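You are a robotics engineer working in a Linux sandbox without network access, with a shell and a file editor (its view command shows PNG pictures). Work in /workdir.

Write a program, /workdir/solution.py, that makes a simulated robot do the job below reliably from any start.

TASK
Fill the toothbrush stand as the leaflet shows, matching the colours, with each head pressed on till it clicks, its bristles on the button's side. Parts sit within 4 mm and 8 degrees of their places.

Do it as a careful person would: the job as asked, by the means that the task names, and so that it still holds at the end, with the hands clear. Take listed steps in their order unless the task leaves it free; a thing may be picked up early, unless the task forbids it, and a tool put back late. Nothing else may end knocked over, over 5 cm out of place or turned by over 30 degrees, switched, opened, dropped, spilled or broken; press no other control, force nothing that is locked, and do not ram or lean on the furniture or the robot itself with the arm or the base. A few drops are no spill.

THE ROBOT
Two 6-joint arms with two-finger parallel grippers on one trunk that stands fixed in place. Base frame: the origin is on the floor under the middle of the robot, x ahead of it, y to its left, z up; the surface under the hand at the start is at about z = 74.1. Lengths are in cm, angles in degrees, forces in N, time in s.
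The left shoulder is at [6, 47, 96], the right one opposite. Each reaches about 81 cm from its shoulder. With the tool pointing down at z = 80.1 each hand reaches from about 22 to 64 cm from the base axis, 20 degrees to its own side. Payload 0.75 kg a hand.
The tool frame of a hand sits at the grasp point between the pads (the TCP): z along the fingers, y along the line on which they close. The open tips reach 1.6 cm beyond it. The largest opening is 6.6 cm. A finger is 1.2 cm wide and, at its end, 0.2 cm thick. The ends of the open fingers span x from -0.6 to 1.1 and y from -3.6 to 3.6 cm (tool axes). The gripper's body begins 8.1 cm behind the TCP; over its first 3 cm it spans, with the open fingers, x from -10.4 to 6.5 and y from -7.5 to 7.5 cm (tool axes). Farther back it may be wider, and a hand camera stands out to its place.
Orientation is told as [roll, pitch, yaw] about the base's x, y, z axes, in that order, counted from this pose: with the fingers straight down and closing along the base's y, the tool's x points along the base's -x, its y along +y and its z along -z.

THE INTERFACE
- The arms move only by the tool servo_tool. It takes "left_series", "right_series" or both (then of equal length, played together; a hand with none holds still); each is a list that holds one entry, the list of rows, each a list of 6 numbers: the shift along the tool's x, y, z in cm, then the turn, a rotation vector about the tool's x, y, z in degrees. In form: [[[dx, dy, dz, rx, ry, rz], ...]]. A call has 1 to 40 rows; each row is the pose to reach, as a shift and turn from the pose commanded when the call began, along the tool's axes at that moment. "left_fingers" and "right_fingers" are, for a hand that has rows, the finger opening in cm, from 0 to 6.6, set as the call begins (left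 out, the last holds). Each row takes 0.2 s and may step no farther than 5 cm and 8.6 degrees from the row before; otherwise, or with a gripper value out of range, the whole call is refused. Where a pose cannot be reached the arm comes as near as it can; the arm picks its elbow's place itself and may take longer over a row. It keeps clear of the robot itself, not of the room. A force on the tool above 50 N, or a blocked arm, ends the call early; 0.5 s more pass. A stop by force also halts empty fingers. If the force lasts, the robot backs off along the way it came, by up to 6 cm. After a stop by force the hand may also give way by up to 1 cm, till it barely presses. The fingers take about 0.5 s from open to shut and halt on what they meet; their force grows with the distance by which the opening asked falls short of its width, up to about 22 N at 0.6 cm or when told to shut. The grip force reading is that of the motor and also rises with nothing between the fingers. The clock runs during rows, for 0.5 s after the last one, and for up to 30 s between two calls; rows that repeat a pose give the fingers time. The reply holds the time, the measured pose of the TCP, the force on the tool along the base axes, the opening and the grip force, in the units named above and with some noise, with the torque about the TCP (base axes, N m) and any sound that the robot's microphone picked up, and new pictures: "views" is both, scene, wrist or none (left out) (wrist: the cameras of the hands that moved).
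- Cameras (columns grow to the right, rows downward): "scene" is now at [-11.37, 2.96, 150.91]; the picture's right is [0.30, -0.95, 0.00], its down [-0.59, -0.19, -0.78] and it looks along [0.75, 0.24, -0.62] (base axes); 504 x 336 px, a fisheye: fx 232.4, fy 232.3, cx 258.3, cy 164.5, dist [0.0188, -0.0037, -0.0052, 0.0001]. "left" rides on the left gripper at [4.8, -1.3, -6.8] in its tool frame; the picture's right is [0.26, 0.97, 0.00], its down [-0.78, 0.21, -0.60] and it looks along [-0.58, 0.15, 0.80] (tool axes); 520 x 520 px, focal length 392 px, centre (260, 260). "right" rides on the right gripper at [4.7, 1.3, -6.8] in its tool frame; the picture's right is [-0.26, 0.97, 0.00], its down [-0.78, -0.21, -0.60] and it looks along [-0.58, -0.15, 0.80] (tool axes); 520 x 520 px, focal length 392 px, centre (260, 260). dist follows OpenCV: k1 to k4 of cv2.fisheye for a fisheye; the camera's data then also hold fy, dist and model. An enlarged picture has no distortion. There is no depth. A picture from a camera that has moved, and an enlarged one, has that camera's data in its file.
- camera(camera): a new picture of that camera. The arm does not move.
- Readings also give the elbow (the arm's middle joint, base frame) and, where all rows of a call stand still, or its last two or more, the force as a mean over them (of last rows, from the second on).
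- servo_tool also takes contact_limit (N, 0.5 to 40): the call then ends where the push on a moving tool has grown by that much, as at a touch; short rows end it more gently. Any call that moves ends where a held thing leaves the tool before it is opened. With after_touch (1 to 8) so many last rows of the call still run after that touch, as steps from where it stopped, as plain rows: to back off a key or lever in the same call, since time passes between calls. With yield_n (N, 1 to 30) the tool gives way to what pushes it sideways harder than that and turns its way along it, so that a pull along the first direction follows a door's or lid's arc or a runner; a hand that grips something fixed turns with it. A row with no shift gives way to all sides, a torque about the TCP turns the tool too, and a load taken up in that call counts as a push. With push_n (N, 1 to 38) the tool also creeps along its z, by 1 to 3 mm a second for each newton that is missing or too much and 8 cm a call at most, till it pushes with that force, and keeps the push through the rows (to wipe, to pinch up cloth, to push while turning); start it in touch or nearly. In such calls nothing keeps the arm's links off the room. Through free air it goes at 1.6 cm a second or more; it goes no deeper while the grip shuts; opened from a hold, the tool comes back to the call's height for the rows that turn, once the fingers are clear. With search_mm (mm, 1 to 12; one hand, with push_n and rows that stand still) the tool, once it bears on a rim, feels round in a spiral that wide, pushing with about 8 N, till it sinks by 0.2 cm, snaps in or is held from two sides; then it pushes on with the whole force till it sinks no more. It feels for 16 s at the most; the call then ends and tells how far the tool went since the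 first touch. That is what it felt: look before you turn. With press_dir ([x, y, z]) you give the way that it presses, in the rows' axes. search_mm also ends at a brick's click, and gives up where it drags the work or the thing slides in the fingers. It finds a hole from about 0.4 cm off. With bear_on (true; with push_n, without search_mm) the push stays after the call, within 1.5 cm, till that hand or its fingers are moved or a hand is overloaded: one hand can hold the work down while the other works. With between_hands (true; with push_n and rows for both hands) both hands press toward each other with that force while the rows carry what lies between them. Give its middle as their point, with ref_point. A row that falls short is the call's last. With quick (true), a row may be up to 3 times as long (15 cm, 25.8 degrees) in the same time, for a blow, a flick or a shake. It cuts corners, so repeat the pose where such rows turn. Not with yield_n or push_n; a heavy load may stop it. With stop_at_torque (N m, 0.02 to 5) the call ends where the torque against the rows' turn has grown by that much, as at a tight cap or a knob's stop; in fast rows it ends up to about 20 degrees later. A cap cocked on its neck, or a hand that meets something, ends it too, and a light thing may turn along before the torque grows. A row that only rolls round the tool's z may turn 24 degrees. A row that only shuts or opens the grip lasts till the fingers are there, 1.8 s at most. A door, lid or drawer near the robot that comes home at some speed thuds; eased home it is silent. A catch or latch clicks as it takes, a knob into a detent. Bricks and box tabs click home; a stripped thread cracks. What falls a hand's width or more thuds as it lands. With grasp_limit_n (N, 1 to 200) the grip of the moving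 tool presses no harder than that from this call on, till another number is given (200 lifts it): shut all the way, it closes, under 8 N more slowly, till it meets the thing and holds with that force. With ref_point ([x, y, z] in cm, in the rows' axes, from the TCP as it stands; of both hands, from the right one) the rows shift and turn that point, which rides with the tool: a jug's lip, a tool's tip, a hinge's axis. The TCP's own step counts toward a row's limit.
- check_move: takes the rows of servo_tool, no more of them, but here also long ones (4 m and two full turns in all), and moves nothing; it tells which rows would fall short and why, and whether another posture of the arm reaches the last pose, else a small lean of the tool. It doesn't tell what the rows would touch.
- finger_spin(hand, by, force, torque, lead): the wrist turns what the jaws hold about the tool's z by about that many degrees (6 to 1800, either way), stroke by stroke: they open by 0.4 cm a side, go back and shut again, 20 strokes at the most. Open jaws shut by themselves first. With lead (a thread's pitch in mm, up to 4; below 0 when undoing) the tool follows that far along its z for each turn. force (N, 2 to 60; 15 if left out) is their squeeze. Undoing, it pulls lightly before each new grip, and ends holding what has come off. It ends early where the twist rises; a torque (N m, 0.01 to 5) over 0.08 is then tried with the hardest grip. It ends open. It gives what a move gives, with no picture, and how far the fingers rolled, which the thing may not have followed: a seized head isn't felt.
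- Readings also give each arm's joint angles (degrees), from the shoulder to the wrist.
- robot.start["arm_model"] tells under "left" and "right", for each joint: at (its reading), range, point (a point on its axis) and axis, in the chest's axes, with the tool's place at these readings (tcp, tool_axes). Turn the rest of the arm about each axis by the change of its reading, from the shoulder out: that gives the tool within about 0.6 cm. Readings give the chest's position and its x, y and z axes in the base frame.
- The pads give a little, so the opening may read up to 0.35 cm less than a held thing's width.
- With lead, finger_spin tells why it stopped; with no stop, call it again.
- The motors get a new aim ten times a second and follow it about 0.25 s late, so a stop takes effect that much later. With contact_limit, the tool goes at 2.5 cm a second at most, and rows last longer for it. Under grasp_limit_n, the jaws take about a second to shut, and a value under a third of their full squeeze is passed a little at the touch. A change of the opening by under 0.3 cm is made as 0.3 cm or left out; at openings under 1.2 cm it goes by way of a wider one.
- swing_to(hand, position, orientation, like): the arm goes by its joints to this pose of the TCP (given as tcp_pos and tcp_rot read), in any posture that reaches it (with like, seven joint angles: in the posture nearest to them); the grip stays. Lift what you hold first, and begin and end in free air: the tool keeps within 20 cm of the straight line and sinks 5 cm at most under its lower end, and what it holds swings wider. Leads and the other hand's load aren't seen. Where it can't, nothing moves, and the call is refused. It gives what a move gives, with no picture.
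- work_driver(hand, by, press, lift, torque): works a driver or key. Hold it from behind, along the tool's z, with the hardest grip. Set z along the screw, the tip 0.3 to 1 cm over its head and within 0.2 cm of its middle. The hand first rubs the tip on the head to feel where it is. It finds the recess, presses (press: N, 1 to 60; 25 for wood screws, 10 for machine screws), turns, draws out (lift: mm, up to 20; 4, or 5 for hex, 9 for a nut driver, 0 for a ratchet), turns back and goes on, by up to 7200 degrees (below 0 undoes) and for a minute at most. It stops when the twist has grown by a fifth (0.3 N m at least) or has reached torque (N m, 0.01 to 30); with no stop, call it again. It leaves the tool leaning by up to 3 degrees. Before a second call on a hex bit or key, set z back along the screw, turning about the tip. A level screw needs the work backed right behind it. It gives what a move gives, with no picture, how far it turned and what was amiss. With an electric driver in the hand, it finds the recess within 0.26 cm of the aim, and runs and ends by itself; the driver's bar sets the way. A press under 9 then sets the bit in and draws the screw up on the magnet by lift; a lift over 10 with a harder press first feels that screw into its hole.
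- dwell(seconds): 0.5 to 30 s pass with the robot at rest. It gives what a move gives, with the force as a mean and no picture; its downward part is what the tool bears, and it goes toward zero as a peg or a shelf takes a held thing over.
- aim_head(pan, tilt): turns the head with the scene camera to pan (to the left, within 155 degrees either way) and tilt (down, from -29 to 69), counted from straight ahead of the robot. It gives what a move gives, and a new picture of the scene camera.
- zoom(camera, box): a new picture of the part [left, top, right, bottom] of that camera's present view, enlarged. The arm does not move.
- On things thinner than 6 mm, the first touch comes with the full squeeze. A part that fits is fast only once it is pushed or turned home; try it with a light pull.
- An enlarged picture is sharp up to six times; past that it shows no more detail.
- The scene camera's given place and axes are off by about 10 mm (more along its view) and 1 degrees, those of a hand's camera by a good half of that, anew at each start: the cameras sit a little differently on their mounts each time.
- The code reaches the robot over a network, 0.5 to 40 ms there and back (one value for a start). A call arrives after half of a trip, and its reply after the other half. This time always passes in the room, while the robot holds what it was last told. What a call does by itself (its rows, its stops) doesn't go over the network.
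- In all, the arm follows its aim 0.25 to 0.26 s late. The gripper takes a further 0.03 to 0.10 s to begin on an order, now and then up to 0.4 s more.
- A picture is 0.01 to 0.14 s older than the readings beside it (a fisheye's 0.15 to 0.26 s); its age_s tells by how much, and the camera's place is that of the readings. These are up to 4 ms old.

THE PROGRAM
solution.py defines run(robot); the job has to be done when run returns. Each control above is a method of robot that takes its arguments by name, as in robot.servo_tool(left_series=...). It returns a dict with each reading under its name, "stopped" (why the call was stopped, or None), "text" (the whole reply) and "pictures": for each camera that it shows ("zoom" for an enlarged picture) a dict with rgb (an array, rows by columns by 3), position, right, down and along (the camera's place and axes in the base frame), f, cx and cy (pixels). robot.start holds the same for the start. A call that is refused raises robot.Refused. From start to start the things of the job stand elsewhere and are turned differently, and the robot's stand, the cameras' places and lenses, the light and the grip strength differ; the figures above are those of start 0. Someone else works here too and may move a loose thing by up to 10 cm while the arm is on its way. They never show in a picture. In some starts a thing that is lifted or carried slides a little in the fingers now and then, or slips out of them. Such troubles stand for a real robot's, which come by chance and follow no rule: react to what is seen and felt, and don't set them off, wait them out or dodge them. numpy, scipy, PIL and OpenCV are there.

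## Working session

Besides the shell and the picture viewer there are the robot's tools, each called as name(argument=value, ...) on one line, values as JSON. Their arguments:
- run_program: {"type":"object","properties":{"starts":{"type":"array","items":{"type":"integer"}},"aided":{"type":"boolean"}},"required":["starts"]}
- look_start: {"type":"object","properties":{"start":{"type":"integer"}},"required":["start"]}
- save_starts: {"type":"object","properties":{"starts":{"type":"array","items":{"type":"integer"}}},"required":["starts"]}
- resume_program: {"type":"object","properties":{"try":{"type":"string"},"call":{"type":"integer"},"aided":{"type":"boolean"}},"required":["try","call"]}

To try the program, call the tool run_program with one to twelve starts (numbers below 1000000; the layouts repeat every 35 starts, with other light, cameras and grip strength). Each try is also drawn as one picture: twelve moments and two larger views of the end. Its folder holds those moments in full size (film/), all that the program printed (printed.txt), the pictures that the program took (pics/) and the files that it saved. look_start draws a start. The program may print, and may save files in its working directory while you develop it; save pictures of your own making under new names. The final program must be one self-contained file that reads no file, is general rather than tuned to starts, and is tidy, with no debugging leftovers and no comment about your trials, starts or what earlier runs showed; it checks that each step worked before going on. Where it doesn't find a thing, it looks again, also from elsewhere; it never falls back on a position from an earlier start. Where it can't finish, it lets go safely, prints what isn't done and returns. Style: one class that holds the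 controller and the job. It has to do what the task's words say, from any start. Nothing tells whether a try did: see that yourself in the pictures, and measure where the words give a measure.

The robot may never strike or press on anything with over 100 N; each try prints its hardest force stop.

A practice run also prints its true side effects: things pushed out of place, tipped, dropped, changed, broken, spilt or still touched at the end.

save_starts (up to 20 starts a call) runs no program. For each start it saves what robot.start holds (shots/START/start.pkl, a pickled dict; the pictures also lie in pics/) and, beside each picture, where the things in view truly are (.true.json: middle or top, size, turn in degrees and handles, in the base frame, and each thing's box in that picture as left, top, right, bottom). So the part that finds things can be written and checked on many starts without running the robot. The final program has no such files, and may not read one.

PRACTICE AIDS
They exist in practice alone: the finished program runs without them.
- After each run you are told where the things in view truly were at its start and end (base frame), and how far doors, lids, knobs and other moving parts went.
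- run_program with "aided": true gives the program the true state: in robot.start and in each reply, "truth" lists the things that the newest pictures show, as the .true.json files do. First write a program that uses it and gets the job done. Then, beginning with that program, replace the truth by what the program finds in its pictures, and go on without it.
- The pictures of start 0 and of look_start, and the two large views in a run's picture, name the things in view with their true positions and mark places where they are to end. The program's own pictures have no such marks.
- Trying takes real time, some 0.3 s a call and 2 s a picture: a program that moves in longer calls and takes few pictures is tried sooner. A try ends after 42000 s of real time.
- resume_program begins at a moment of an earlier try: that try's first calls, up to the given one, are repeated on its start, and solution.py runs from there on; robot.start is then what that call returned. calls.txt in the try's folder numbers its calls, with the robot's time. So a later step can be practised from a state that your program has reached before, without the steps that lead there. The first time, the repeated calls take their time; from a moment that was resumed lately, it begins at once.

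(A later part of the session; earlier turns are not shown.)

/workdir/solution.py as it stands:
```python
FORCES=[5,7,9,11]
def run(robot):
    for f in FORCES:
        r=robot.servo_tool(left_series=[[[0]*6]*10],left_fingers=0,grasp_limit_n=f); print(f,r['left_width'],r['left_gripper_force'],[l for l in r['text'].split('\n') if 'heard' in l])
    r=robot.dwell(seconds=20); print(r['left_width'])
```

```bash
cd /workdir; wc -l src/*.py; cat make.sh; cat src/h_handle.py
```

```text
   206 src/a_geometry.py
   143 src/b_shapes.py
   282 src/c_vision.py
   216 src/d_motion.py
   214 src/e_look.py
   139 src/f_find.py
   126 src/g_plan.py
   212 src/h_handle.py
   147 src/i_job.py
    88 src/z_dev.py
     2 src/zz_full.py
    14 src/zz_press.py
    13 src/zz_stuck.py
  1802 total
#!/bin/bash
cd /workdir; cat src/[a-y]_*.py > main.py
if [ -n "$1" ]; then cat main.py src/z_dev.py src/zz_$1.py > solution.py; else cp main.py solution.py; fi
python3 -c "import solution"

    # ------------------------------------------------------------------------ taking and setting down

    def close_ups(self, part, below=1.0):
        """Enlarged pictures of a part and of what is below it, from every camera that has it in view."""
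        sides = (part.shape.radius + 1.5) * np.array([-1, 1])
        points = apply(part.pose, grid(sides, sides, (-below, part.shape.height + 1)))
        boxes = [(arm, self.zoom_box(arm, points)) for arm in (None, *self.arms)]
        return [self.photo(arm, box) for arm, box in boxes if box is not None]

    def measure(self, part, views, state='loose', pivot=None):
        """Fits a part's pose near where it is taken to be.  Tells whether the views show it there."""
        near, wide = PLAY[state]
        best = self.fit(part, part.pose, views, near, pivot)
        for _ in range(3):
            fit = self.fit(part, self.fit(part, best.pose, views, wide, pivot).pose, views, near, pivot)
            if fit.quality < best.quality + 0.03:
                break
            best = fit
        if best.quality > 0.2:
            part.pose = best.pose
        return best.quality > 0.2

    def confirm(self, part):
        """Takes a close look at a loose part."""
        views = self.close_ups(part)
        if not self.measure(part, views):
            part.pose = None
            raise RuntimeError(f'the {part.name} is not where it was')
        if self.tell_ends(part, views):
            raise RuntimeError(f'the {part.name} lies the other way round')

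    def holds(self, arm):
        least, most = self.size * np.array(GRIPS[arm.load.kind][1])
        return least < self.width(arm) < most

    def inspect(self, arm, place=None):
        """Measures how the part lies in the fingers, and where the handle stands that it is to go on."""
        part = arm.load
        if not self.holds(arm):
            raise RuntimeError(f'the {part.name} is not in the fingers')
        onto = self.seated(place.hole, 'handle') if place and part.kind in SEATS else []
        hold, pivot = between_pads(arm.hold)
        part.pose = self.tool(arm) @ hold
        views = self.close_ups(part, place.depth + 15 if onto else 1.0)
        if not self.measure(part, views, 'held', pivot):
            raise RuntimeError(f'the {part.name} is not to be made out in the fingers')
        arm.hold = inv(self.tool(arm)) @ part.pose
        for handle in onto:
            before = inv(handle.pose)
            if not self.measure(handle, views, 'seated', np.eye(4)):
                raise RuntimeError(f'the {handle.name} is not to be made out in the stand')
            for rider in self.seated(place.hole):
                if rider is not handle:
                    rider.pose = handle.pose @ before @ rider.pose
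            place.pose = self.seat(part.kind, place.hole).pose @ turn(Z, place.heading)

    def pick(self, arm, part, grip):
        back = self.way_out(part, grip)
        self.travel(arm, self.joints_for(arm, part.pose @ grip @ shift(0, 0, -back)), self.opening_for(part))
        for short in (1.0, 0.0):
            self.confirm(part)
            if not np.isfinite(self.effort(arm, part, self.place_of(part), grip, least_room=-0.7)):
                raise RuntimeError(f'the {part.name} needs another grip')
            arm.way_back = part.pose @ grip @ shift(0, 0, -back)
            self.creep(arm, part.pose @ grip @ shift(0, 0, -short))
        self.shut_fingers(arm, SQUEEZE.get(part.kind, 200))
        arm.load, arm.hold = part, inv(self.tool(arm)) @ part.pose
        if not self.holds(arm):
            raise RuntimeError(f'the fingers missed the {part.name}')
        self.lift(arm)
        self.inspect(arm)

    def lift(self, arm):
        """Draws the gripped part straight up.  Where it jams, it is eased back and drawn anew."""
        part, start = arm.load, self.tool(arm)
        for _ in range(4):
            self.glide(arm, shift(2 * UP) @ start, pace=0.5)
            if self.tool(arm)[Z, 3] - start[Z, 3] > 1:
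                break
            self.glide(arm, start)
        else:
            self.release(arm)
            raise RuntimeError(f'the {part.name} does not come loose')
        arm.way_back = None
        self.glide(arm, shift((part.place.depth + LIFT) * UP) @ start, pace=0.6)
        part.place = LOOSE

    def foot(self, arm):
        return (self.tool(arm) @ arm.hold)[:3, 3]

    def above(self, place, part, height):
        """A part's pose on its way down to a place.  A cover gives the bristles room as it passes them."""
        aside = 0.3 * ramp(height, 0.5 * place.depth, 0.85 * place.depth) if part.kind == 'cover' and place.depth else 0
        return shift(height * UP) @ place.pose @ shift(apply(turn(Z, -place.heading), (-aside, 0, 0)))

    def hover(self, arm, place):
        """Brings the held part just over its place.  The joints stick, so each try comes from above anew."""
        goal = self.above(place, arm.load, place.depth + HOVER)
        aim = shift(0.25 * UP) @ goal @ inv(arm.hold)
        sideways = 0.4 * unit(np.cross(UP, goal[:3, 3] - arm.base[:3, 3]))
        for attempt in range(7 if place.depth else 2):
            self.glide(arm, shift((LIFT - HOVER) * UP + sideways) @ aim, aim, pace=0.6)
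            miss = goal[:3, 3] - self.foot(arm)
            if norm(miss[:2]) < (0.05 + 0.01 * attempt if place.depth else 0.5) and abs(miss[Z]) < 0.3:
                return
            aim = shift(miss * (1 if attempt < 2 else 0.7)) @ aim

    def line_up(self, arm, place):
        """Corrects the held part's pose till the pictures show it right over its place."""
        part = arm.load
        for _ in range(3 if place.depth else 1):
            self.inspect(arm, place)
            miss = inv(self.above(place, part, place.depth + HOVER)) @ part.pose
            if norm(miss[:2, 3]) < 0.11 and abs(miss[Z, 3]) < 0.5 and self.askew(part, miss) < 2:
                return
            if not np.isfinite(self.effort(arm, part, place, inv(arm.hold), least_room=-0.7)):
                raise RuntimeError(f'the {part.name} has slid in the fingers')
            arm.way_back = self.above(place, part, place.depth + LIFT) @ inv(arm.hold)
            self.hover(arm, place)

    def lower(self, arm, place):
        """Lets the held part down step by step, keeping it over its place.  Tells whether it got there."""
        level = place.pose[Z, 3] + self.aim(arm)[Z, 3] - self.foot(arm)[Z]
        for height in np.linspace(place.depth + HOVER, -0.15, int(place.depth / 1.1) + 3)[1:]:
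            miss = (self.above(place, arm.load, height)[:3, 3] - self.foot(arm)).clip(-0.3, 0.3)
            self.glide(arm, shift(*0.7 * miss[:2], level + height - self.aim(arm)[Z, 3]) @ self.aim(arm), pace=0.4)
            if self.foot(arm)[Z] - place.pose[Z, 3] > height + 0.9:
                return False
        return True

    def press(self, arm, place, free):
        """Presses a head straight down till it clicks, sticks or has missed the shaft, and eases off.

        free is the aim at which the hand, bearing on nothing, would hold the head in its seat.
        """
        straight = place.pose @ inv(arm.hold)
        with suppress(RuntimeError):
            for _ in range(30):
                tool = self.tool(arm)
                height = tool[Z, 3] - straight[Z, 3]
                strain = free[Z, 3] + height - self.aim(arm)[Z, 3]
                on_the_tip = height > place.depth - 0.25 and strain > 1.2
                if self.clicked or on_the_tip or height < -0.6 or self.readings[f'{arm.name}_force'][Z] > 40:
                    break
                bent = self.joints_for(arm, shift(height * UP) @ straight) - self.joints_for(arm, tool)
                self.glide(arm, shift((-0.4 if strain > 0.5 else -0.7) * UP) @ self.true(arm, arm.target + 0.6 * bent), pace=0.5)
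        self.glide(arm, shift((self.tool(arm)[Z, 3] - straight[Z, 3] - 0.6) * UP) @ free, pace=0.5)

    def press_on(self, arm, place):
        """Presses the held head onto its shaft, again if it doesn't click.  Tells whether it is on the shaft."""
        self.clicked, free = False, shift(place.pose[:3, 3] - self.foot(arm)) @ self.aim(arm)
        for _ in range(3):
            self.press(arm, place, free)
            if self.clicked:
                return True
            with suppress(RuntimeError):
                self.inspect(arm, place)
            off = self.foot(arm) - place.pose[:3, 3]
            if norm(off[:2]) > 0.4 or off[Z] > place.depth - 0.4:
                return False
        self.faults.append(f"the head on the {self.seated(place.hole, 'handle')[0].name} was not heard to click")
        return True

    def release(self, arm):
        """Opens the fingers and draws them back from the part."""
        part = arm.load
        part.pose, arm.load = self.tool(arm) @ arm.hold, None
        arm.way_back = shift(0.3 * UP) @ self.tool(arm) @ shift(0, 0, -self.way_out(part, inv(arm.hold)))
        self.open_fingers(arm, self.opening_for(part))
        self.draw_back(arm)

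    def draw_back(self, arm):
        way_back, arm.way_back = arm.way_back, None
        if way_back is not None:
            self.glide(arm, way_back, pace=0.7)

    def put(self, arm, place, by_sight=True):
        part = arm.load
        fast = part.kind == 'head' and place.hole is not None
        self.travel(arm, self.joints_for(arm, self.above(place, part, place.depth + LIFT) @ inv(arm.hold)))
        for _ in range(4):
            (self.line_up if by_sight else self.hover)(arm, place)
            if (self.press_on if fast else self.lower)(arm, place):
                break
            self.draw_back(arm)
        else:
            raise RuntimeError(f'the {part.name} does not go into its place')
        part.place = place
        if fast:
            part.hole, part.done = place.hole, True
        self.release(arm)
        self.check_place(part, place)

    def askew(self, part, off):
        """By how much a part is turned against its place, so far as that matters for its kind."""
        return norm(untwist(off)[3:]) if part.kind in KEYED else angle_between(off[:3, 2], UP)

    def check_place(self, part, place):
        """Looks whether a part that was let go sits as it should."""
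        part.pose = place.pose
        found = self.measure(part, self.close_ups(part))
        off = inv(place.pose) @ part.pose
        right = found and norm(off[:3, 3]) < 0.35 and self.askew(part, off) < 6.5
        if part.done:
            if not right:
                self.faults.append(f"the head on the {self.seated(place.hole, 'handle')[0].name} may sit askew")
        elif right and place.hole is not None:
            part.hole, part.done = place.hole, True
        elif not found or place.hole is not None:
            part.pose = part.pose if found else None
            raise RuntimeError(f'the {part.name} does not sit right')
```

```bash
cd /workdir; cat src/i_job.py; cat src/g_plan.py
```

```text
    # ------------------------------------------------------------------------ the job

    def get_ready(self):
        """Calibrates, and finds the furniture and the parts."""
        views = self.calibrate(self.find_stand())
        self.find_furniture(views[0], views[1:])
        self.list_parts(views)
        views += [self.photo(arm) for arm in self.arms]
        self.search(views + self.survey(views, self.table_spots(), 3))
        self.pegs = [s for part in self.parts if part.kind == 'head' and part.pose is not None for s in placed(PEG, part.pose)]
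        self.unknown = []

    def table_spots(self):
        return grid(np.arange(20, 76, 4), np.arange(-48, 49, 4), [self.stand[Z, 3] + 1])

    def search(self, views):
        """Looks for the parts whose place isn't known, in these views and then from elsewhere."""
        self.detect_missing(views)
        for _ in range(2):
            if any(part.pose is None for part in self.parts):
                views = views + self.survey(views, self.table_spots(), 2)
                self.detect_missing(views)

    def review(self):
        """Checks that the loose parts are still where they were, and finds those that aren't."""
        views = [self.panorama()] + [self.photo(arm) for arm in self.arms]
        for part in self.parts:
            if part.pose is not None and not part.done:
                fit = self.fit(part, part.pose, views, (.1, .1, .1, 1, 1, 2))
                if fit.seen > 0.6 and fit.edges * fit.colours < 0.15:
                    part.pose = None
        if any(part.pose is None for part in self.parts):
            self.search(views + self.survey(views, self.table_spots(), 2))

    def open_seats(self, kinds):
        """The kinds and holes of a step that are still to be filled; inner holes come first."""
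        holes = {'floss': [5], 'timer': [6], 'mug': [7], 'tube': [4]}
        return [(kind, hole) for kind in kinds for hole in holes.get(kind, (1, 2, 0, 3)) if not self.seated(hole, kind)]

    def next_move(self, seats):
        """The easiest move toward filling one of the seats, or one that clears the way for that."""
        best, wanted = Record(cost=np.inf), []
        for kind, hole in seats:
            for part in self.parts:
                if (part.kind == kind and part.hole in (None, hole) and part.pose is not None and not part.done
                        and part.failures < 6 and best.cost > 1.5):
                    wanted.append((part, self.seat(kind, hole)))
                    best = min(best, self.plan(*wanted[-1]), key=lambda move: move.cost)
        if np.isfinite(best.cost):
            return best
        return next(filter(None, itertools.starmap(self.make_way, wanted)), None)

    def make_way(self, part, seat):
        """A move that sets aside the loose part which most hinders this one."""
        points = np.array([apply(part.pose, UP * part.shape.height / 2), seat.pose[:3, 3]])

        def distance(other):
            return norm(points - apply(other.pose, UP * other.shape.height / 2), axis=1).min()

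        def without(other):
            pose, other.pose = other.pose, None
            cost = self.pick_costs(part).min()
            other.pose = pose
            return min(cost, 20) + distance(other) / 10

        near = [p for p in self.parts if p is not part and p.pose is not None and not p.done and distance(p) < 20]
        moves = (self.plan(other, away_from=points) for other in sorted(near, key=without))
        return next((move for move in moves if np.isfinite(move.cost)), None)

    def carry(self, move):
        """Makes one move; whatever comes of it, the hand ends empty and parked."""
        arm, part = move.arm, move.part
        try:
            self.pick(arm, part, move.grip)
            self.put(arm, self.destination(arm, move.places))
            self.park(arm)
        except RuntimeError as trouble:
            print(f'Trying again: {trouble}.')
            part.failures += 1
            self.recover(arm)
        self.review()

    def recover(self, arm):
        """Draws the hand back after a mishap, stands on the mat what it still holds, and parks it."""
        for attempt in range(5):
            try:
                if arm.load and not self.holds(arm):
                    part, arm.load = arm.load, None
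                    part.pose = None
                    self.open_fingers(arm, self.opening_for(part))
                self.draw_back(arm)
                self.rise(arm)
                if arm.load:
                    self.put(arm, self.destination(arm, self.free_spots(arm.load)), by_sight=attempt == 0)
                return self.park(arm)
            except RuntimeError as trouble:
                print(f'Trying again: {trouble}.')
        raise RuntimeError(f'the {arm.name} hand does not get clear')

    def fill(self):
        """Goes through the leaflet's steps in their order."""
        for kinds in STEPS:
            looks_left = 2
            while seats := self.open_seats(kinds):
                move = self.next_move(seats)
                if move:
                    self.carry(move)
                elif looks_left:
                    looks_left -= 1
                    self.search_anew(kinds)
                else:
                    raise RuntimeError('no way is left to go on')

    def search_anew(self, kinds):
        """Forgets the places of the loose parts of these kinds and looks for them from all sides."""
        views = [self.panorama()]
        views += self.survey(views, self.table_spots(), 4)
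        for part in self.parts:
            if part.kind in kinds and not part.done:
                part.pose = None
        self.search(views)

    def let_go(self, arm):
        """Lets what a hand holds straight down till it touches, and opens the fingers."""
        height = apply(self.tool(arm) @ arm.hold, arm.load.shape.corners)[:, Z].min() - self.table_top
        with suppress(RuntimeError):
            self.drive(arm, self.joints_for(arm, shift(0, 0, -np.linspace(0, height, 40)) @ self.aim(arm)), contact_limit=10)
        with suppress(RuntimeError):
            self.release(arm)
            self.park(arm)

    def work(self):
        try:
            self.get_ready()
            self.fill()
        except RuntimeError as trouble:
            self.faults.append(str(trouble))
            for arm in self.arms:
                if arm.load:
                    self.let_go(arm)
        self.faults += [f'the {part.name} is not in its place' for part in self.parts if not part.done]
        print(f"Not done: {'; '.join(self.faults)}." if self.faults else 'The stand is filled.')


def run(robot):
    StandFiller(robot).work()

    # ------------------------------------------------------------------------ planning

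    def seated(self, hole, kind=None):
        """The parts, of that kind if one is given, that sit in or over a hole."""
        return [p for p in self.parts if p.done and p.hole == hole and kind in (None, p.kind)]

    def seat(self, kind, hole):
        """Where a kind of part belongs at a hole, and how far it has to be let down to get there."""
        if kind in SEATS:
            height, top = self.size * np.array(SEATS[kind])
            return Record(pose=self.seated(hole, 'handle')[0].pose @ shift(0, 0, height), depth=top - height, hole=hole)
        pose = self.stand @ shift(self.size * np.r_[HOLES[hole, :2], -HOLE_DEPTH])
        return Record(pose=pose, depth=self.size * HOLE_DEPTH, hole=hole)

    def free_spots(self, part):
        """Places on the mat where a part can be stood for a while, or laid if it doesn't stand now."""
        border, others = part.shape.radius / self.size + 1, self.screens + self.pegs + self.part_solids([part])
        cells = grid(*(np.arange(low + border, high - border) for low, high in self.mat.T), [-STAND_HEIGHT])
        room = gap(others, self.on_stand(cells) + [[0.5 * UP], [2 * UP]], 9).min(0)
        inside = self.size * np.abs(cells[:, None, :2] - self.mat).min((1, 2))

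        def spread_out(room, count):
            while room.max() > 1.3 and count:
                cell, count = cells[room.argmax()], count - 1
                room[norm(cells - cell, axis=1) < 5.5] = 0
                yield self.stand @ shift(self.size * cell)

        poses = list(spread_out(room - part.shape.radius, 24))
        if not self.stands(part):
            lying = lowered(part.shape, turn(Z, HEADINGS[::3]) @ turn(Y, 90) @ shift(0, 0, -part.shape.height / 2))
            poses += [pose for spot in spread_out(np.minimum(room, inside + 1) - part.shape.height / 2, 2) for pose in spot @ lying]
        return [Record(pose=pose, depth=0.0, hole=None, left=0.0) for pose in poses]

    def stands(self, part):
        return angle_between(part.pose[:3, 2], UP) < 50

    def opening_for(self, part):
        return min(self.size * GRIPS[part.kind][0], WIDEST)

    def grips(self, part):
        """Poses of the tool against a part, by style, tilt and heading, and what speaks against each."""
        styles = np.array(GRIPS[part.kind][2])
        tilts = np.arange(0, 80, 7.5) if self.stands(part) else np.r_[-120:-44:15, 45:130:7.5]
        rank, tilt, heading = np.meshgrid(np.arange(len(styles)), tilts + 2.9 * part.failures % 7.5, HEADINGS, indexing='ij')
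        tips, pad_x, pad_z = np.moveaxis(styles[rank], -1, 0)
        poses = turn(Z, heading) @ turn(Y, 180 - tilt) @ shift(-pad_x, 0, -pad_z)
        poses = shift(0, 0, self.size * tips - apply(poses, grid(TIP_SPAN, [0], [FINGERTIP]))[..., Z].min(-1)) @ poses
        body = hand_balls(0)[FINGER_BALLS:]
        room = (gap(part.shape.solids, apply(poses, body[:, :3]), body[:, 3] + 1) - body[:, 3]).min(-1)
        on_button = (part.kind == 'handle') & (np.abs(np.sin(np.radians(heading))) > 0.75) & ((rank == 1) | (np.abs(tilt) < 30))
        return poses, np.where((room < 0.3) | on_button, np.inf, 0.3 * rank + ((np.abs(tilt) - 35) / 50) ** 2 + (tilt < 0))

    def way_out(self, part, grip):
        """How far the tool has to back off from a grip for its fingers to be clear of the part."""
        tip, way = apply(grip, FINGERTIP * UP), -grip[..., :3, 2]
        by_top = (part.shape.height + 0.6 - tip[..., Z]) / np.maximum(way[..., Z], 0.01)
        by_side = (part.shape.radius + 0.6 + norm(tip[..., :2], axis=-1)) / np.maximum(norm(way[..., :2], axis=-1), 0.01)
        return np.minimum(by_top, by_side) + 1.5

    def effort(self, arm, part, place, grips, least_room=0.25):
        """How awkward it is to take or leave a part at a place with each grip; infinite where it can't be done."""
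        tools = (place.pose @ grips).reshape(-1, 4, 4)
        back = self.way_out(part, grips).ravel()
        path = [tools @ shift(0, 0, -share * back) for share in (0, 0.5, 1)]
        path += [shift(share * (place.depth + LIFT) * UP) @ tools for share in (0.5, 1)]
        joints = self.joints_for(arm, np.stack(path, 1))
        slack, effort = joint_room(joints).min(1), np.full(len(tools), np.inf)
        joints, reached = joints[slack > 0], slack > 0
        if reached.any():
            balls, beneath = hand_balls(self.opening_for(part)), [p for p in self.seated(place.hole) if p is not part]
            firm = self.ground + self.pegs + self.screens[:1] + [s for p in beneath for s in placed(p.shape.solids, p.pose)]
            loose = TRUNK + self.screens[1:] + self.arm_solids(self.other(arm)) + self.part_solids([part, *beneath])
            room = np.min([self.clearance(arm, joints, balls, loose, 2.0),
                           self.clearance(arm, joints, balls[FINGER_BALLS:], firm, 2.0),
                           8 * self.clearance(arm, joints, balls[:FINGER_BALLS], firm, 0.25)], (0, 2))
            cramp = 1.5 * ramp(slack[reached], 16, 0) ** 2 + 0.5 * ((joints[:, 0, [3, 5]] / 100) ** 2).sum(1)
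            effort[reached] = np.where(room > least_room, cramp + 4 * ramp(room, 1.8, 0.25) ** 3, np.inf)
        return effort.reshape(grips.shape[:-2])

    def place_of(self, part):
        return Record(pose=part.pose, depth=part.place.depth, hole=part.place.hole)

    def pick_costs(self, part):
        """What it costs to take a part from where it is, by arm and grip."""
        grips, drawback = self.grips(part)
        return np.array([drawback + self.effort(arm, part, self.place_of(part), grips) for arm in self.arms])

    def plan(self, part, seat=None, away_from=None):
        """The first move on the easiest way of a part to its seat, or else to a spot away from some points.

        Gives the arm, its grip, the cost of the whole way and the places where the part may be set
        down, each with the cost that is left from there for each heading of the part.
        """
        grips, drawback = self.grips(part)
        places = self.free_spots(part)
        for place in places:
            aside = away_from is not None and norm(away_from - place.pose[:3, 3], axis=1).min() > 12
            place.left = np.full(len(HEADINGS), 0.0 if aside else np.inf)
        if seat:
            seat.left = np.where(HEADINGS % KEYED.get(part.kind, 15) == 0, 0, np.inf)
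            places.append(seat)
        if not places:
            return Record(cost=np.inf)
        efforts = np.array([[self.effort(arm, part, place, grips) for arm in self.arms] for place in places])
        efforts = np.stack([np.roll(efforts, -n, -1) for n in range(len(HEADINGS))], 1).reshape(len(places), len(HEADINGS), -1)
        drawback, left = np.tile(drawback.ravel(), 2), np.array([place.left for place in places])
        on_mat = np.array([place.hole is None for place in places])
        for _ in range(4):
            in_hand = (efforts + left[..., None]).min((0, 1))
            left[on_mat] = np.minimum(left, REGRIP + (efforts + drawback + in_hand).min(2))[on_mat]
        for place, costs in zip(places, left):
            place.left = costs
        total = in_hand + self.pick_costs(part).ravel()
        arm, *index = np.unravel_index(total.argmin(), (2, *grips.shape[:3]))
        return Record(cost=total.min(), part=part, arm=self.arms[arm], grip=grips[tuple(index)], places=places)

    def destination(self, arm, places):
        """The best of the places for the part as it now lies in the fingers, turned to its best heading."""
        grips = turn(Z, HEADINGS) @ inv(arm.hold)
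        costs = np.array([place.left + self.effort(arm, arm.load, place, grips) for place in places])
        if not np.isfinite(costs.min()):
            raise RuntimeError(f'no place within reach for the {arm.load.name}')
        n, heading = np.unravel_index(costs.argmin(), costs.shape)
        place, heading = places[n], HEADINGS[heading]
        return Record(pose=place.pose @ turn(Z, heading), heading=heading, depth=place.depth, hole=place.hole)
```

```bash
cd /workdir; cat src/a_geometry.py src/b_shapes.py
```

```text
"""Fills the toothbrush stand as its leaflet shows.

The stand's eight holes serve as a target to calibrate both arms and all cameras.  Each part
is found by its colours, located by fitting its outline in several pictures, carried along a
planned path (by way of the mat where it needs another grip or the other hand), measured
again in the fingers, set into its place and checked there.

Lengths are in cm, angles in degrees.  A pose is a 4 x 4 matrix.  A part's z runs up its axis
from its foot; the button of a handle and the bristles of a head point along its -x.  The
stand's origin is the middle of its top, with x to its back and y to its left.
"""
import heapq
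import itertools
from contextlib import suppress
from types import SimpleNamespace as Record

import cv2
import numpy as np
from numpy.linalg import inv, norm
from scipy.optimize import least_squares
from scipy.spatial import ConvexHull
from scipy.spatial.transform import Rotation

X, Y, Z = 0, 1, 2
UP = np.array([0.0, 0.0, 1.0])


# ---------------------------------------------------------------------------- geometry

def shift(*place):
    """The pose(s) that shift by a vector, or by x, y and z."""
    place = np.stack(np.broadcast_arrays(*place), -1) if len(place) == 3 else np.asarray(place[0])
    pose = np.tile(np.eye(4), place.shape[:-1] + (1, 1))
    pose[..., :3, 3] = place
    return pose


def turn(axis, degrees):
    """The pose(s) that turn about a coordinate axis."""
    angle, i, j = np.radians(degrees), (axis + 1) % 3, (axis + 2) % 3
    pose = np.tile(np.eye(4), np.shape(angle) + (1, 1))
    pose[..., i, i] = pose[..., j, j] = np.cos(angle)
    pose[..., j, i], pose[..., i, j] = np.sin(angle), -np.sin(angle)
    return pose


def twist(step):
    """The pose of a shift and a rotation vector."""
    pose = shift(step[:3])
    pose[:3, :3] = Rotation.from_rotvec(step[3:6], degrees=True).as_matrix()
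    return pose


def untwist(pose):
    return np.r_[pose[:3, 3], Rotation.from_matrix(pose[:3, :3]).as_rotvec(degrees=True)]


def apply(pose, points):
    """A point, or a list of points, carried by each of the poses."""
    points = np.asarray(points, float)
    if points.ndim == 1:
        return pose[..., :3, :3] @ points + pose[..., :3, 3]
    return points @ np.swapaxes(pose[..., :3, :3], -1, -2) + pose[..., None, :3, 3]


def unit(vector):
    return vector / (norm(vector, axis=-1, keepdims=True) + 1e-12)


def angle_between(a, b):
    return np.degrees(np.arccos(np.clip((unit(a) * unit(b)).sum(-1), -1, 1)))


def ramp(value, zero, one):
    return np.clip((value - zero) / (one - zero), 0, 1)


def eased(rows):
    """A column of shares from 0 to 1 that ease in and out, in steps of 1 / rows at most."""
    return (1 - np.cos(np.linspace(0, np.pi, int(1.6 * rows) + 3)[1:, None])) / 2


def grid(*values):
    """All combinations of the values, one to a row."""
    return np.array(list(itertools.product(*values)), float)


def joined(rows, *names):
    """A record of named arrays, each put together from one column of the rows."""
    return Record(**{name: np.concatenate(column) for name, column in zip(names, zip(*rows))})


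def solid(*points):
    """The convex hull of the points, as planes and a bounding ball."""
    points = np.vstack(points)
    middle = (points.min(0) + points.max(0)) / 2
    planes = np.unique(ConvexHull(points).equations.round(4), axis=0)
    return Record(planes=planes, middle=middle, radius=norm(points - middle, axis=1).max())


def placed(solids, pose):
    back = inv(pose)
    return [Record(planes=s.planes @ back, middle=apply(pose, s.middle), radius=s.radius) for s in solids]


def gap(solids, points, limit):
    """How far each point is from the nearest solid, up to its limit."""
    limit = np.broadcast_to(limit, points.shape[:-1]).ravel()
    flat = points.reshape(-1, 3)
    least, square = limit.astype(float), (flat ** 2).sum(1)
    for s in solids:
        near = np.flatnonzero(square - flat @ (2 * s.middle) + s.middle @ s.middle < (s.radius + limit) ** 2)
        if len(near):
            least[near] = np.minimum(least[near], (s.planes[:, :3] @ flat[near].T + s.planes[:, 3:]).max(0))
    return least.reshape(points.shape[:-1])


def hidden(solids, eye, points, grow):
    """Which points the solids, grown by a margin, hide from the eye."""
    covered, away = np.zeros(len(points), bool), np.array([s.middle for s in solids]).reshape(-1, 3) - eye
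    radii = np.array([s.radius + 2 * abs(grow) for s in solids])
    in_line = (away @ unit(points - eye).T) ** 2 > ((away ** 2).sum(1) - radii ** 2)[:, None]
    for n in np.flatnonzero(in_line.any(1)):
        at_eye = (solids[n].planes @ np.r_[eye, 1] - grow)[:, None]
        fall = solids[n].planes[:, :3] @ (eye - points[in_line[n]]).T + 1e-9
        covered[in_line[n]] |= np.where(fall > 0, at_eye / fall, 0).max(0) < np.where(fall < 0, at_eye / fall, 1).min(0)
    return covered


# ---------------------------------------------------------------------------- the arms

SHOULDER = np.array([6.0, -47.0, 96.0])
UPPER_ARM, FOREARM, HAND = np.array([5.955, 0.0, 30.0]), 30.0, 19.98
JOINT_RANGE = np.array([[-100, -70, 20, -165, 8, -168], [125, 68, 160, 165, 122, 168]], float)
WIDEST, FINGERTIP, TIP_SPAN = 6.6, 1.6, (-0.6, 1.1)


def links(sign, joints):
    """Poses of the upper arm, the forearm and the tool, seen from the shoulder."""
    q = np.moveaxis(joints, -1, 0)
    upper = turn(Z, sign * q[0]) @ turn(Y, q[1])
    fore = upper @ shift(UPPER_ARM) @ turn(Y, q[2])
    tool = fore @ shift(0, 0, FOREARM) @ turn(Z, sign * q[3]) @ turn(Y, q[4]) @ turn(Z, sign * q[5])
    return upper, fore, tool @ shift(0, 0, HAND)


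def solve_joints(sign, tool):
    """Joints for tool pose(s) seen from the shoulder; out of reach, the elbow comes out of range."""
    wrist = tool[..., :3, 3] - HAND * tool[..., :3, 2]
    upper, kink = norm(UPPER_ARM), np.arctan2(UPPER_ARM[X], UPPER_ARM[Z])
    bend = np.arccos(np.clip(((wrist ** 2).sum(-1) - upper ** 2 - FOREARM ** 2) / (2 * upper * FOREARM), -1, 1))
    lean = np.arctan2(np.hypot(wrist[..., X], wrist[..., Y]), wrist[..., Z])
    lean = lean - np.arctan2(FOREARM * np.sin(bend), upper + FOREARM * np.cos(bend))
    swing = np.arctan2(wrist[..., Y], wrist[..., X])
    rest = turn(Y, -np.degrees(lean + bend)) @ turn(Z, -np.degrees(swing)) @ tool
    return np.degrees(np.stack([
        sign * swing, lean - kink, bend + kink, sign * np.arctan2(rest[..., 1, 2], rest[..., 0, 2]),
        np.arccos(np.clip(rest[..., 2, 2], -1, 1)), sign * np.arctan2(rest[..., 2, 1], -rest[..., 2, 0])], -1))


def joint_room(joints):
    """Degrees left to the nearest end of a joint's range."""
    return np.minimum(joints - JOINT_RANGE[0], JOINT_RANGE[1] - joints).min(-1)


def joint_lead(joints):
    """By how much each joint's command has to lead it, for friction and sag, as it turns back and forth."""
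    forearm = abs(np.sin(np.radians(joints[1] + joints[2])))
    whole = max(0.62 * np.sin(np.radians(joints[1] + 11)) + 0.38 * forearm, 0)
    return np.array([[-0.17, -0.23 - 2.3 * whole, -0.15 - 0.7 * forearm, -0.25, -0.3, -0.15],
                     [0.17, 0.12 - 0.67 * whole, 0.0, 0.3, 0.18, 0.22]])


def hand_balls(opening):
    """Balls (x, y, z, radius) in tool axes that fill the gripper, those of the fingers first."""
    balls = []
    for z in (1.48, 1.0, 0.4, -0.3, -1.2, -2.3, -3.8, -5.8):
        back, front = (np.interp(z, (-5, FINGERTIP), edge) for edge in zip((-2.6, 2.9), TIP_SPAN))
        radius = np.interp(z, (-5, -2, 0, FINGERTIP), (1.3, 0.75, 0.35, 0.1))
        balls += list(grid(np.linspace(back + radius, front - radius, 3), np.array([-1, 1]) * (opening / 2 + radius), [z], [radius]))
    rail = grid((-1.9, 1.2), np.linspace(-6.3, 6.3, 6), [-8.9], [2.1])
    cameras = np.vstack([grid([5.1], (-1.5, 1.5), [-8.4], [1.9]), grid((-9.4, -5.5), [0], [-11.8], [3.4])])
    return np.vstack([balls, rail, cameras, grid([-0.6], [0], (-12.5, -16, -20), [4.2])])


def between_pads(hold):
    """A part's pose against the tool once the pads have centred it, and the pivot on it where they touch."""
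    axis = unit(hold[:3, 2] * (1, 0, 1))
    height = (0.5 * FINGERTIP * UP - hold[:3, 3]) @ hold[:3, 2]
    touch = shift(apply(hold, height * UP) * (1, 0, 1))
    squared = twist(np.r_[0, 0, 0, np.degrees(np.cross(hold[:3, 2], axis))]) @ shift(-hold[:3, 3]) @ hold
    hold = touch @ squared @ shift(-height * UP)
    return hold, inv(hold) @ touch @ turn(Y, np.degrees(np.arctan2(axis[X], axis[Z])))


FINGER_BALLS = 48
FINGERS = [[solid(grid((-.6, .6), (0, .2 * y), [FINGERTIP]), grid((-2.6, 2.9), (.45 * y, 2.5 * y), (-5, -7.5)))]
           for y in (-1, 1)]
HAND_BODY = [solid(grid((-3.3, 2.6), (-7.5, 7.5), (-10.3, -7.8))), solid(grid((-11.6, -3), (-2.3, 2.3), (-14, -9.5))),
             solid(grid((-4.2, 2.5), (-3.5, 3.5), (-22, -10)))]
HAND_CAMERA = [solid(grid((2.5, 6.5), (-2.8, 2.8), (-9.6, -7.2)))]
LIMB = [solid(grid((-3, 3), (-3.5, 3.5), (-2, 32)))]
LIMB_BALLS = grid([0], [0], np.arange(0, 30, 4.0), [4.0])
TRUNK = [solid(grid((-25, 18), (-65, 65), (0, 83))), solid(grid((-25, -4), (-15, 15), (0, 125)))] + [
    solid(apply(shift(SHOULDER * (1, sign, 1)) @ turn(Z, np.arange(0, 360, 30)), grid([12], [0], (-15, -2))).reshape(-1, 3))
    for sign in (-1, 1)]


# ---------------------------------------------------------------------------- the things

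# x, y and radius of the stand's holes: the front row, then the back row, each from the left.
HOLES = np.array([[-2.95, 9.6, 1.54], [-2.95, 3.2, 1.54], [-2.95, -3.2, 1.54], [-2.95, -9.6, 1.54],
                  [2.95, 9.6, 1.69], [2.95, 3.2, 1.93], [2.95, -3.2, 1.53], [2.95, -9.6, 2.53]])
STAND_X, STAND_Y, STAND_HEIGHT, HOLE_DEPTH, MAT_THICKNESS = (-6.0, 6.5), (-13.25, 13.25), 2.7, 2.18, 0.8
TABLE_HEIGHT, MAT_COLOUR = 74.1, np.array([0.97, 0.988, 1.042])


def hole_rims(grow=0.0):
    """32 points round each hole of a stand of unit size."""
    circle = turn(Z, np.arange(32) * 360 / 32)[:, :3, 0]
    return (HOLES[:, None] * (1, 1, 0) + (HOLES[:, None, 2:] + grow) * circle).reshape(-1, 3)


# Each kind of part at unit size, as turned bodies.  A body lists, from its foot up, a height, a
# radius (or half-widths along x and y) and the colour up to the next entry.
SIDEWAYS = turn(Y, -90)
BODIES = {
    'tube': [(np.eye(4), [(0, 0, 'red'), (0, 1.5, 'red'), (0.15, 1.59, 'red'), (2.4, 1.59, 'red'), (2.4, 1.49, 'white'),
                          (4.5, (1.46, 1.58), 'white'), (8.5, (1.06, 1.86), 'white'), (10.5, (0.68, 2.04), 'white'),
                          (11.8, (0.26, 2.16), 'white'), (12.8, (0.08, 2.21), 'white'), (12.8, 0, None)])],
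    'floss': [(np.eye(4), [(0, 0, 'teal'), (0, 1.73, 'teal'), (0.15, 1.82, 'teal'), (3.55, 1.82, 'white'),
                           (4.53, 1.82, 'white'), (4.8, 1.53, 'white'), (4.8, 0, None)])],
    'timer': [(np.eye(4), [(0, 0, 'purple'), (0, 1.35, 'purple'), (0.15, 1.42, 'purple'), (1.1, 1.42, 'purple'),
                           (1.1, 1.28, 'glass'), (6.9, 1.28, 'purple'), (6.9, 1.42, 'purple'), (7.85, 1.42, 'purple'),
                           (8.0, 1.35, 'purple'), (8.0, 0, None)])],
    'mug': [(np.eye(4), [(0, 0, 'orange'), (0, 2.3, 'orange'), (0.15, 2.38, 'orange'), (2.2, 2.38, 'orange'),
                         (7.5, 2.74, 'orange'), (7.5, 2.51, 'orange'), (0.4, 2.2, 'orange'), (0.4, 0, None)])],
    'handle': [(np.eye(4), [(0, 0, 'tint'), (0, 1.26, 'tint'), (0.2, 1.445, 'tint'), (10.6, 1.445, 'tint'),
                            (10.6, 1.18, 'white'), (11.6, 1.18, 'white'), (12.0, 0.95, 'white'), (12.0, 0.52, 'white'),
                            (12.8, 0.52, 'white'), (12.96, 0.4, 'white'), (12.96, 0.21, 'metal'), (14.6, 0.21, 'metal'),
                            (14.8, 0.12, 'metal'), (14.8, 0, None)]),
               (shift(0, 0, 8.78) @ SIDEWAYS, [(1.45, 0, 'button'), (1.45, 0.53, 'button'), (1.48, 0.53, 'button'),
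                                               (1.48, 0, None)])],
    'ring': [(np.eye(4), [(0.45, 0.56, 'tint'), (0, 0.56, 'tint'), (0, 0.89, 'tint'), (0.89, 0.89, 'tint'),
                          (0.89, 0.56, 'tint'), (0.45, 0.56, None)])],
    'head': [(np.eye(4), [(0, 0, 'white'), (0, 0.75, 'white'), (0.87, 0.75, 'white'), (4.9, 0.37, 'white'),
                          (5.8, 0.39, 'white'), (5.8, 0, None)]),
             (shift(0, 0, 6.22) @ SIDEWAYS, [(-0.325, 0, 'white'), (-0.325, 0.59, 'white'), (0.18, 0.59, 'white'),
                                             (0.18, 0.555, 'bristle'), (0.94, 0.555, 'bristle'), (0.94, 0, None)])],
    'cover': [(np.eye(4), [(0.8, 1.27, 'cuff'), (0, 1.27, 'cuff'), (0, 1.48, 'cuff'), (0.79, 1.48, 'clear'),
                           (0.84, 1.45, 'clear'), (9.4, 1.45, 'clear'), (9.6, 1.3, 'clear'), (9.6, 0, None)])],
}
SPLIT_HEIGHTS = {'handle': (10.6, 12.0, 12.96), 'tube': (2.4,)}

# The colour by which a kind is looked for, places (x, z) inside that colour, and the radius of its patch.
TELLTALES = {'handle': ('tint', [(0, 1.5), (0, 5), (0, 9)], 1.4), 'mug': ('orange', [(0, 2), (0, 5.5)], 2.4),
             'timer': ('purple', [(0, 0.6), (0, 7.4)], 1.2), 'floss': ('teal', [(0, 1.3)], 1.6),
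             'tube': ('red', [(0, 0.8)], 1.4), 'head': ('bristle', [(-0.6, 6.24)], 0.5),
             'cover': ('haze', [(0, 1.2), (0, 3.6), (0, 6), (0, 8.4)], 1.4), 'ring': ('tint', [(0, 0.45)], 0.9)}


def turned_body(pose, sections, size):
    """The mesh of a turned body: its rings of corners, its edges and points of its surface."""
    circle = turn(Z, np.arange(32) * 360 / 32)[:, :3, 0]
    rings = np.array([size * apply(pose, circle * np.r_[np.broadcast_to(r, 2) + 1e-3, 0] + z * UP) for z, r, _ in sections])
    onward, colours = np.roll(rings, -1, 1), [colour for _, _, colour in sections]
    middles = (rings + onward) / 2
    normals = unit(np.cross(onward[:-1] - rings[1:], onward[1:] - rings[:-1]))
    slopes, edges, faces = unit(np.diff(middles, axis=0)), [], []
    for i, band in enumerate(np.diff(rings, axis=0)):
        count = int(norm(band[0]) / 0.3) + 1
        for share in (np.arange(count) + 0.5) / count:
            edges.append((rings[i] + share * band, band / count, onward[i] - rings[i], np.roll(normals[i], 1, 0), normals[i],
                          [colours[i]] * 32, [colours[i]] * 32))
            area = norm(band, axis=1) / count * norm((onward - rings)[i:i + 2].mean(0), axis=1)
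            faces.append((middles[i] + share * (middles[i + 1] - middles[i]), normals[i], area, [colours[i]] * 32))
        if i:
            edges.append((middles[i], onward[i] - rings[i], slopes[i - 1] + slopes[i], normals[i - 1], normals[i],
                          [colours[i - 1]] * 32, [colours[i]] * 32))
    return rings, edges, faces


def make_shape(kind, tint, size):
    """What the program knows of a part: its edges and surface to see it, solids and balls to keep it clear."""
    edges, faces, solids, corners = [], [], [], []
    for pose, sections in BODIES[kind]:
        sections = [(z, r, tint if colour == 'tint' else colour) for z, r, colour in sections]
        rings, more_edges, more_faces = turned_body(pose, sections, size)
        heights = [z for z, _, _ in sections]
        cuts = [heights.index(z) + 1 for z in SPLIT_HEIGHTS.get(kind, ()) if z in heights]
        solids += [solid(*piece[:, ::2]) for piece in np.split(rings, cuts)]
        edges, faces, corners = edges + more_edges, faces + more_faces, corners + list(rings[:, ::2])
    edges = joined(edges, 'at', 'along', 'across', 'normal', 'next_normal', 'colour', 'next_colour')
    edges.convex = ((edges.next_normal - edges.normal) * edges.across).sum(1) > 0
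    crease = edges.convex & (angle_between(edges.normal, edges.next_normal) > 60) & np.isin(edges.colour, ('white', 'bristle'))
    edges.seam = crease | (edges.colour != edges.next_colour)
    faces, corners = joined(faces, 'at', 'normal', 'area', 'colour'), np.vstack(corners)
    height, radii = corners[:, Z].max(), norm(faces.at[:, :2], axis=1)
    balls = [(*apply(turn(Z, angle), [radii[np.abs(faces.at[:, Z] - z) < 1].max() - 0.3, 0, z]), 0.3)
             for z in np.linspace(0.3, height - 0.3, int(height / 2) + 2) for angle in range(0, 360, 45)]
    return Record(kind=kind, height=height, radius=radii.max(), edges=edges, faces=faces, corners=corners,
                  solids=solids, balls=np.array(balls))


def lowered(shape, poses):
    """The poses, shifted up or down till the part touches the level z = 0."""
    return shift(0, 0, -apply(poses, shape.corners)[..., Z].min(-1)) @ poses


def ways_to_rest(shape):
    """The poses in which a part stands or lies on the level z = 0, in all headings."""
    headings = turn(Z, np.arange(0, 360, 15))
    standing = {'head': headings[::2], 'tube': headings[:12:2]}.get(shape.kind, headings[:1])
    lean = {'tube': 97, 'mug': 87, 'head': 92}.get(shape.kind, 90)
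    lying = [headings @ turn(Y, lean) @ turn(Z, roll) for roll in ((-60, 60) if shape.kind == 'head' else (0,))]
    poses = np.concatenate([standing, lying[0][:12:2]] if shape.kind == 'ring' else [standing, *lying])
    return lowered(shape, poses)


# The turn after which a kind that isn't round looks the same again.
KEYED = {'tube': 180, 'handle': 360, 'head': 360}
# How each kind is gripped: the opening to come with, the least and greatest width between the pads and, best
# first, the styles of grip: the fingertips' height on the part and the place (x, z) on the pads that meets its axis.
GRIPS = {'tube': (5.0, (2.2, 3.8), [(2.8, 0.1, 0.5), (2.5, 0.4, 0.9)]),
         'floss': (5.0, (3.2, 3.9), [(2.5, 0.4, 0.8), (2.9, 0.4, 0.9)]),
         'timer': (4.2, (2.2, 3.1), [(3.4, 0.1, 0.4), (4.2, 0.4, 0.9), (5.9, 0.2, 0.7)]),
         'mug': (7.2, (4.4, 5.7), [(4.2, 0.1, 0.3), (5.5, 0.2, 0.7)]),
         'handle': (4.2, (2.4, 3.1), [(5.2, 0.1, 0.4), (8.0, 0.1, 0.4), (5.2, 0.4, 0.9)]),
         'ring': (2.9, (1.3, 2.0), [(0.13, 0.5, 1.5)]),
         'head': (2.8, (0.7, 1.7), [(1.1, 0.1, 0.6), (2.1, 0.2, 0.8), (2.0, 0.5, 1.4)]),
         'cover': (4.3, (2.3, 3.1), [(4.0, 0.1, 0.4), (4.3, 0.4, 0.9), (7.4, 0.3, 0.8), (1.1, 0.3, 0.9)])}
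# The squeeze, in N, for kinds that give in a full grip.
SQUEEZE = {'tube': 15, 'ring': 12}
HEADINGS = np.arange(0, 360, 15.0)
# How far over a place a part moves straight up or down, and how far over it it is lined up.
LIFT, HOVER = 3.0, 0.5
# What a plan is charged for setting a part down on the way.
REGRIP = 3.0
LOOSE = Record(depth=0.0, hole=None)
PEG = [solid(grid((-0.3, 0.3), (-0.3, 0.3), (0, 1)))]
# How far a part is likely to be, and how far it may be, from where it is taken to be: along and about three axes.
PLAY = {'loose': ((0.2, 0.2, 0.2, 2.5, 2.5, 5), (0.6, 0.6, 0.6, 10, 10, 10)),
        'held': ((0.2, 0.004, 0.2, 0.5, 2.5, 2.5), (0.6, 0.012, 0.6, 2, 10, 10)),
        'seated': ((0.07, 0.07, 0.04, 0.3, 0.3, 2), (0.6, 0.6, 0.3, 3, 3, 10))}
STEPS = (('floss', 'timer', 'mug', 'tube'), ('handle',), ('ring',), ('head',), ('cover',))
# For what goes onto a handle: the height of its seat there, and of the top that it has to pass.
SEATS = {'ring': (11.95, 14.8), 'head': (12.98, 14.8), 'cover': (10.6, 19.8)}
# The stretch of table (least and greatest x and y) that is searched, and the width of its cells.
AREA, CELL = np.array([[15.0, -58.0], [83.0, 58.0]]), 0.4
```

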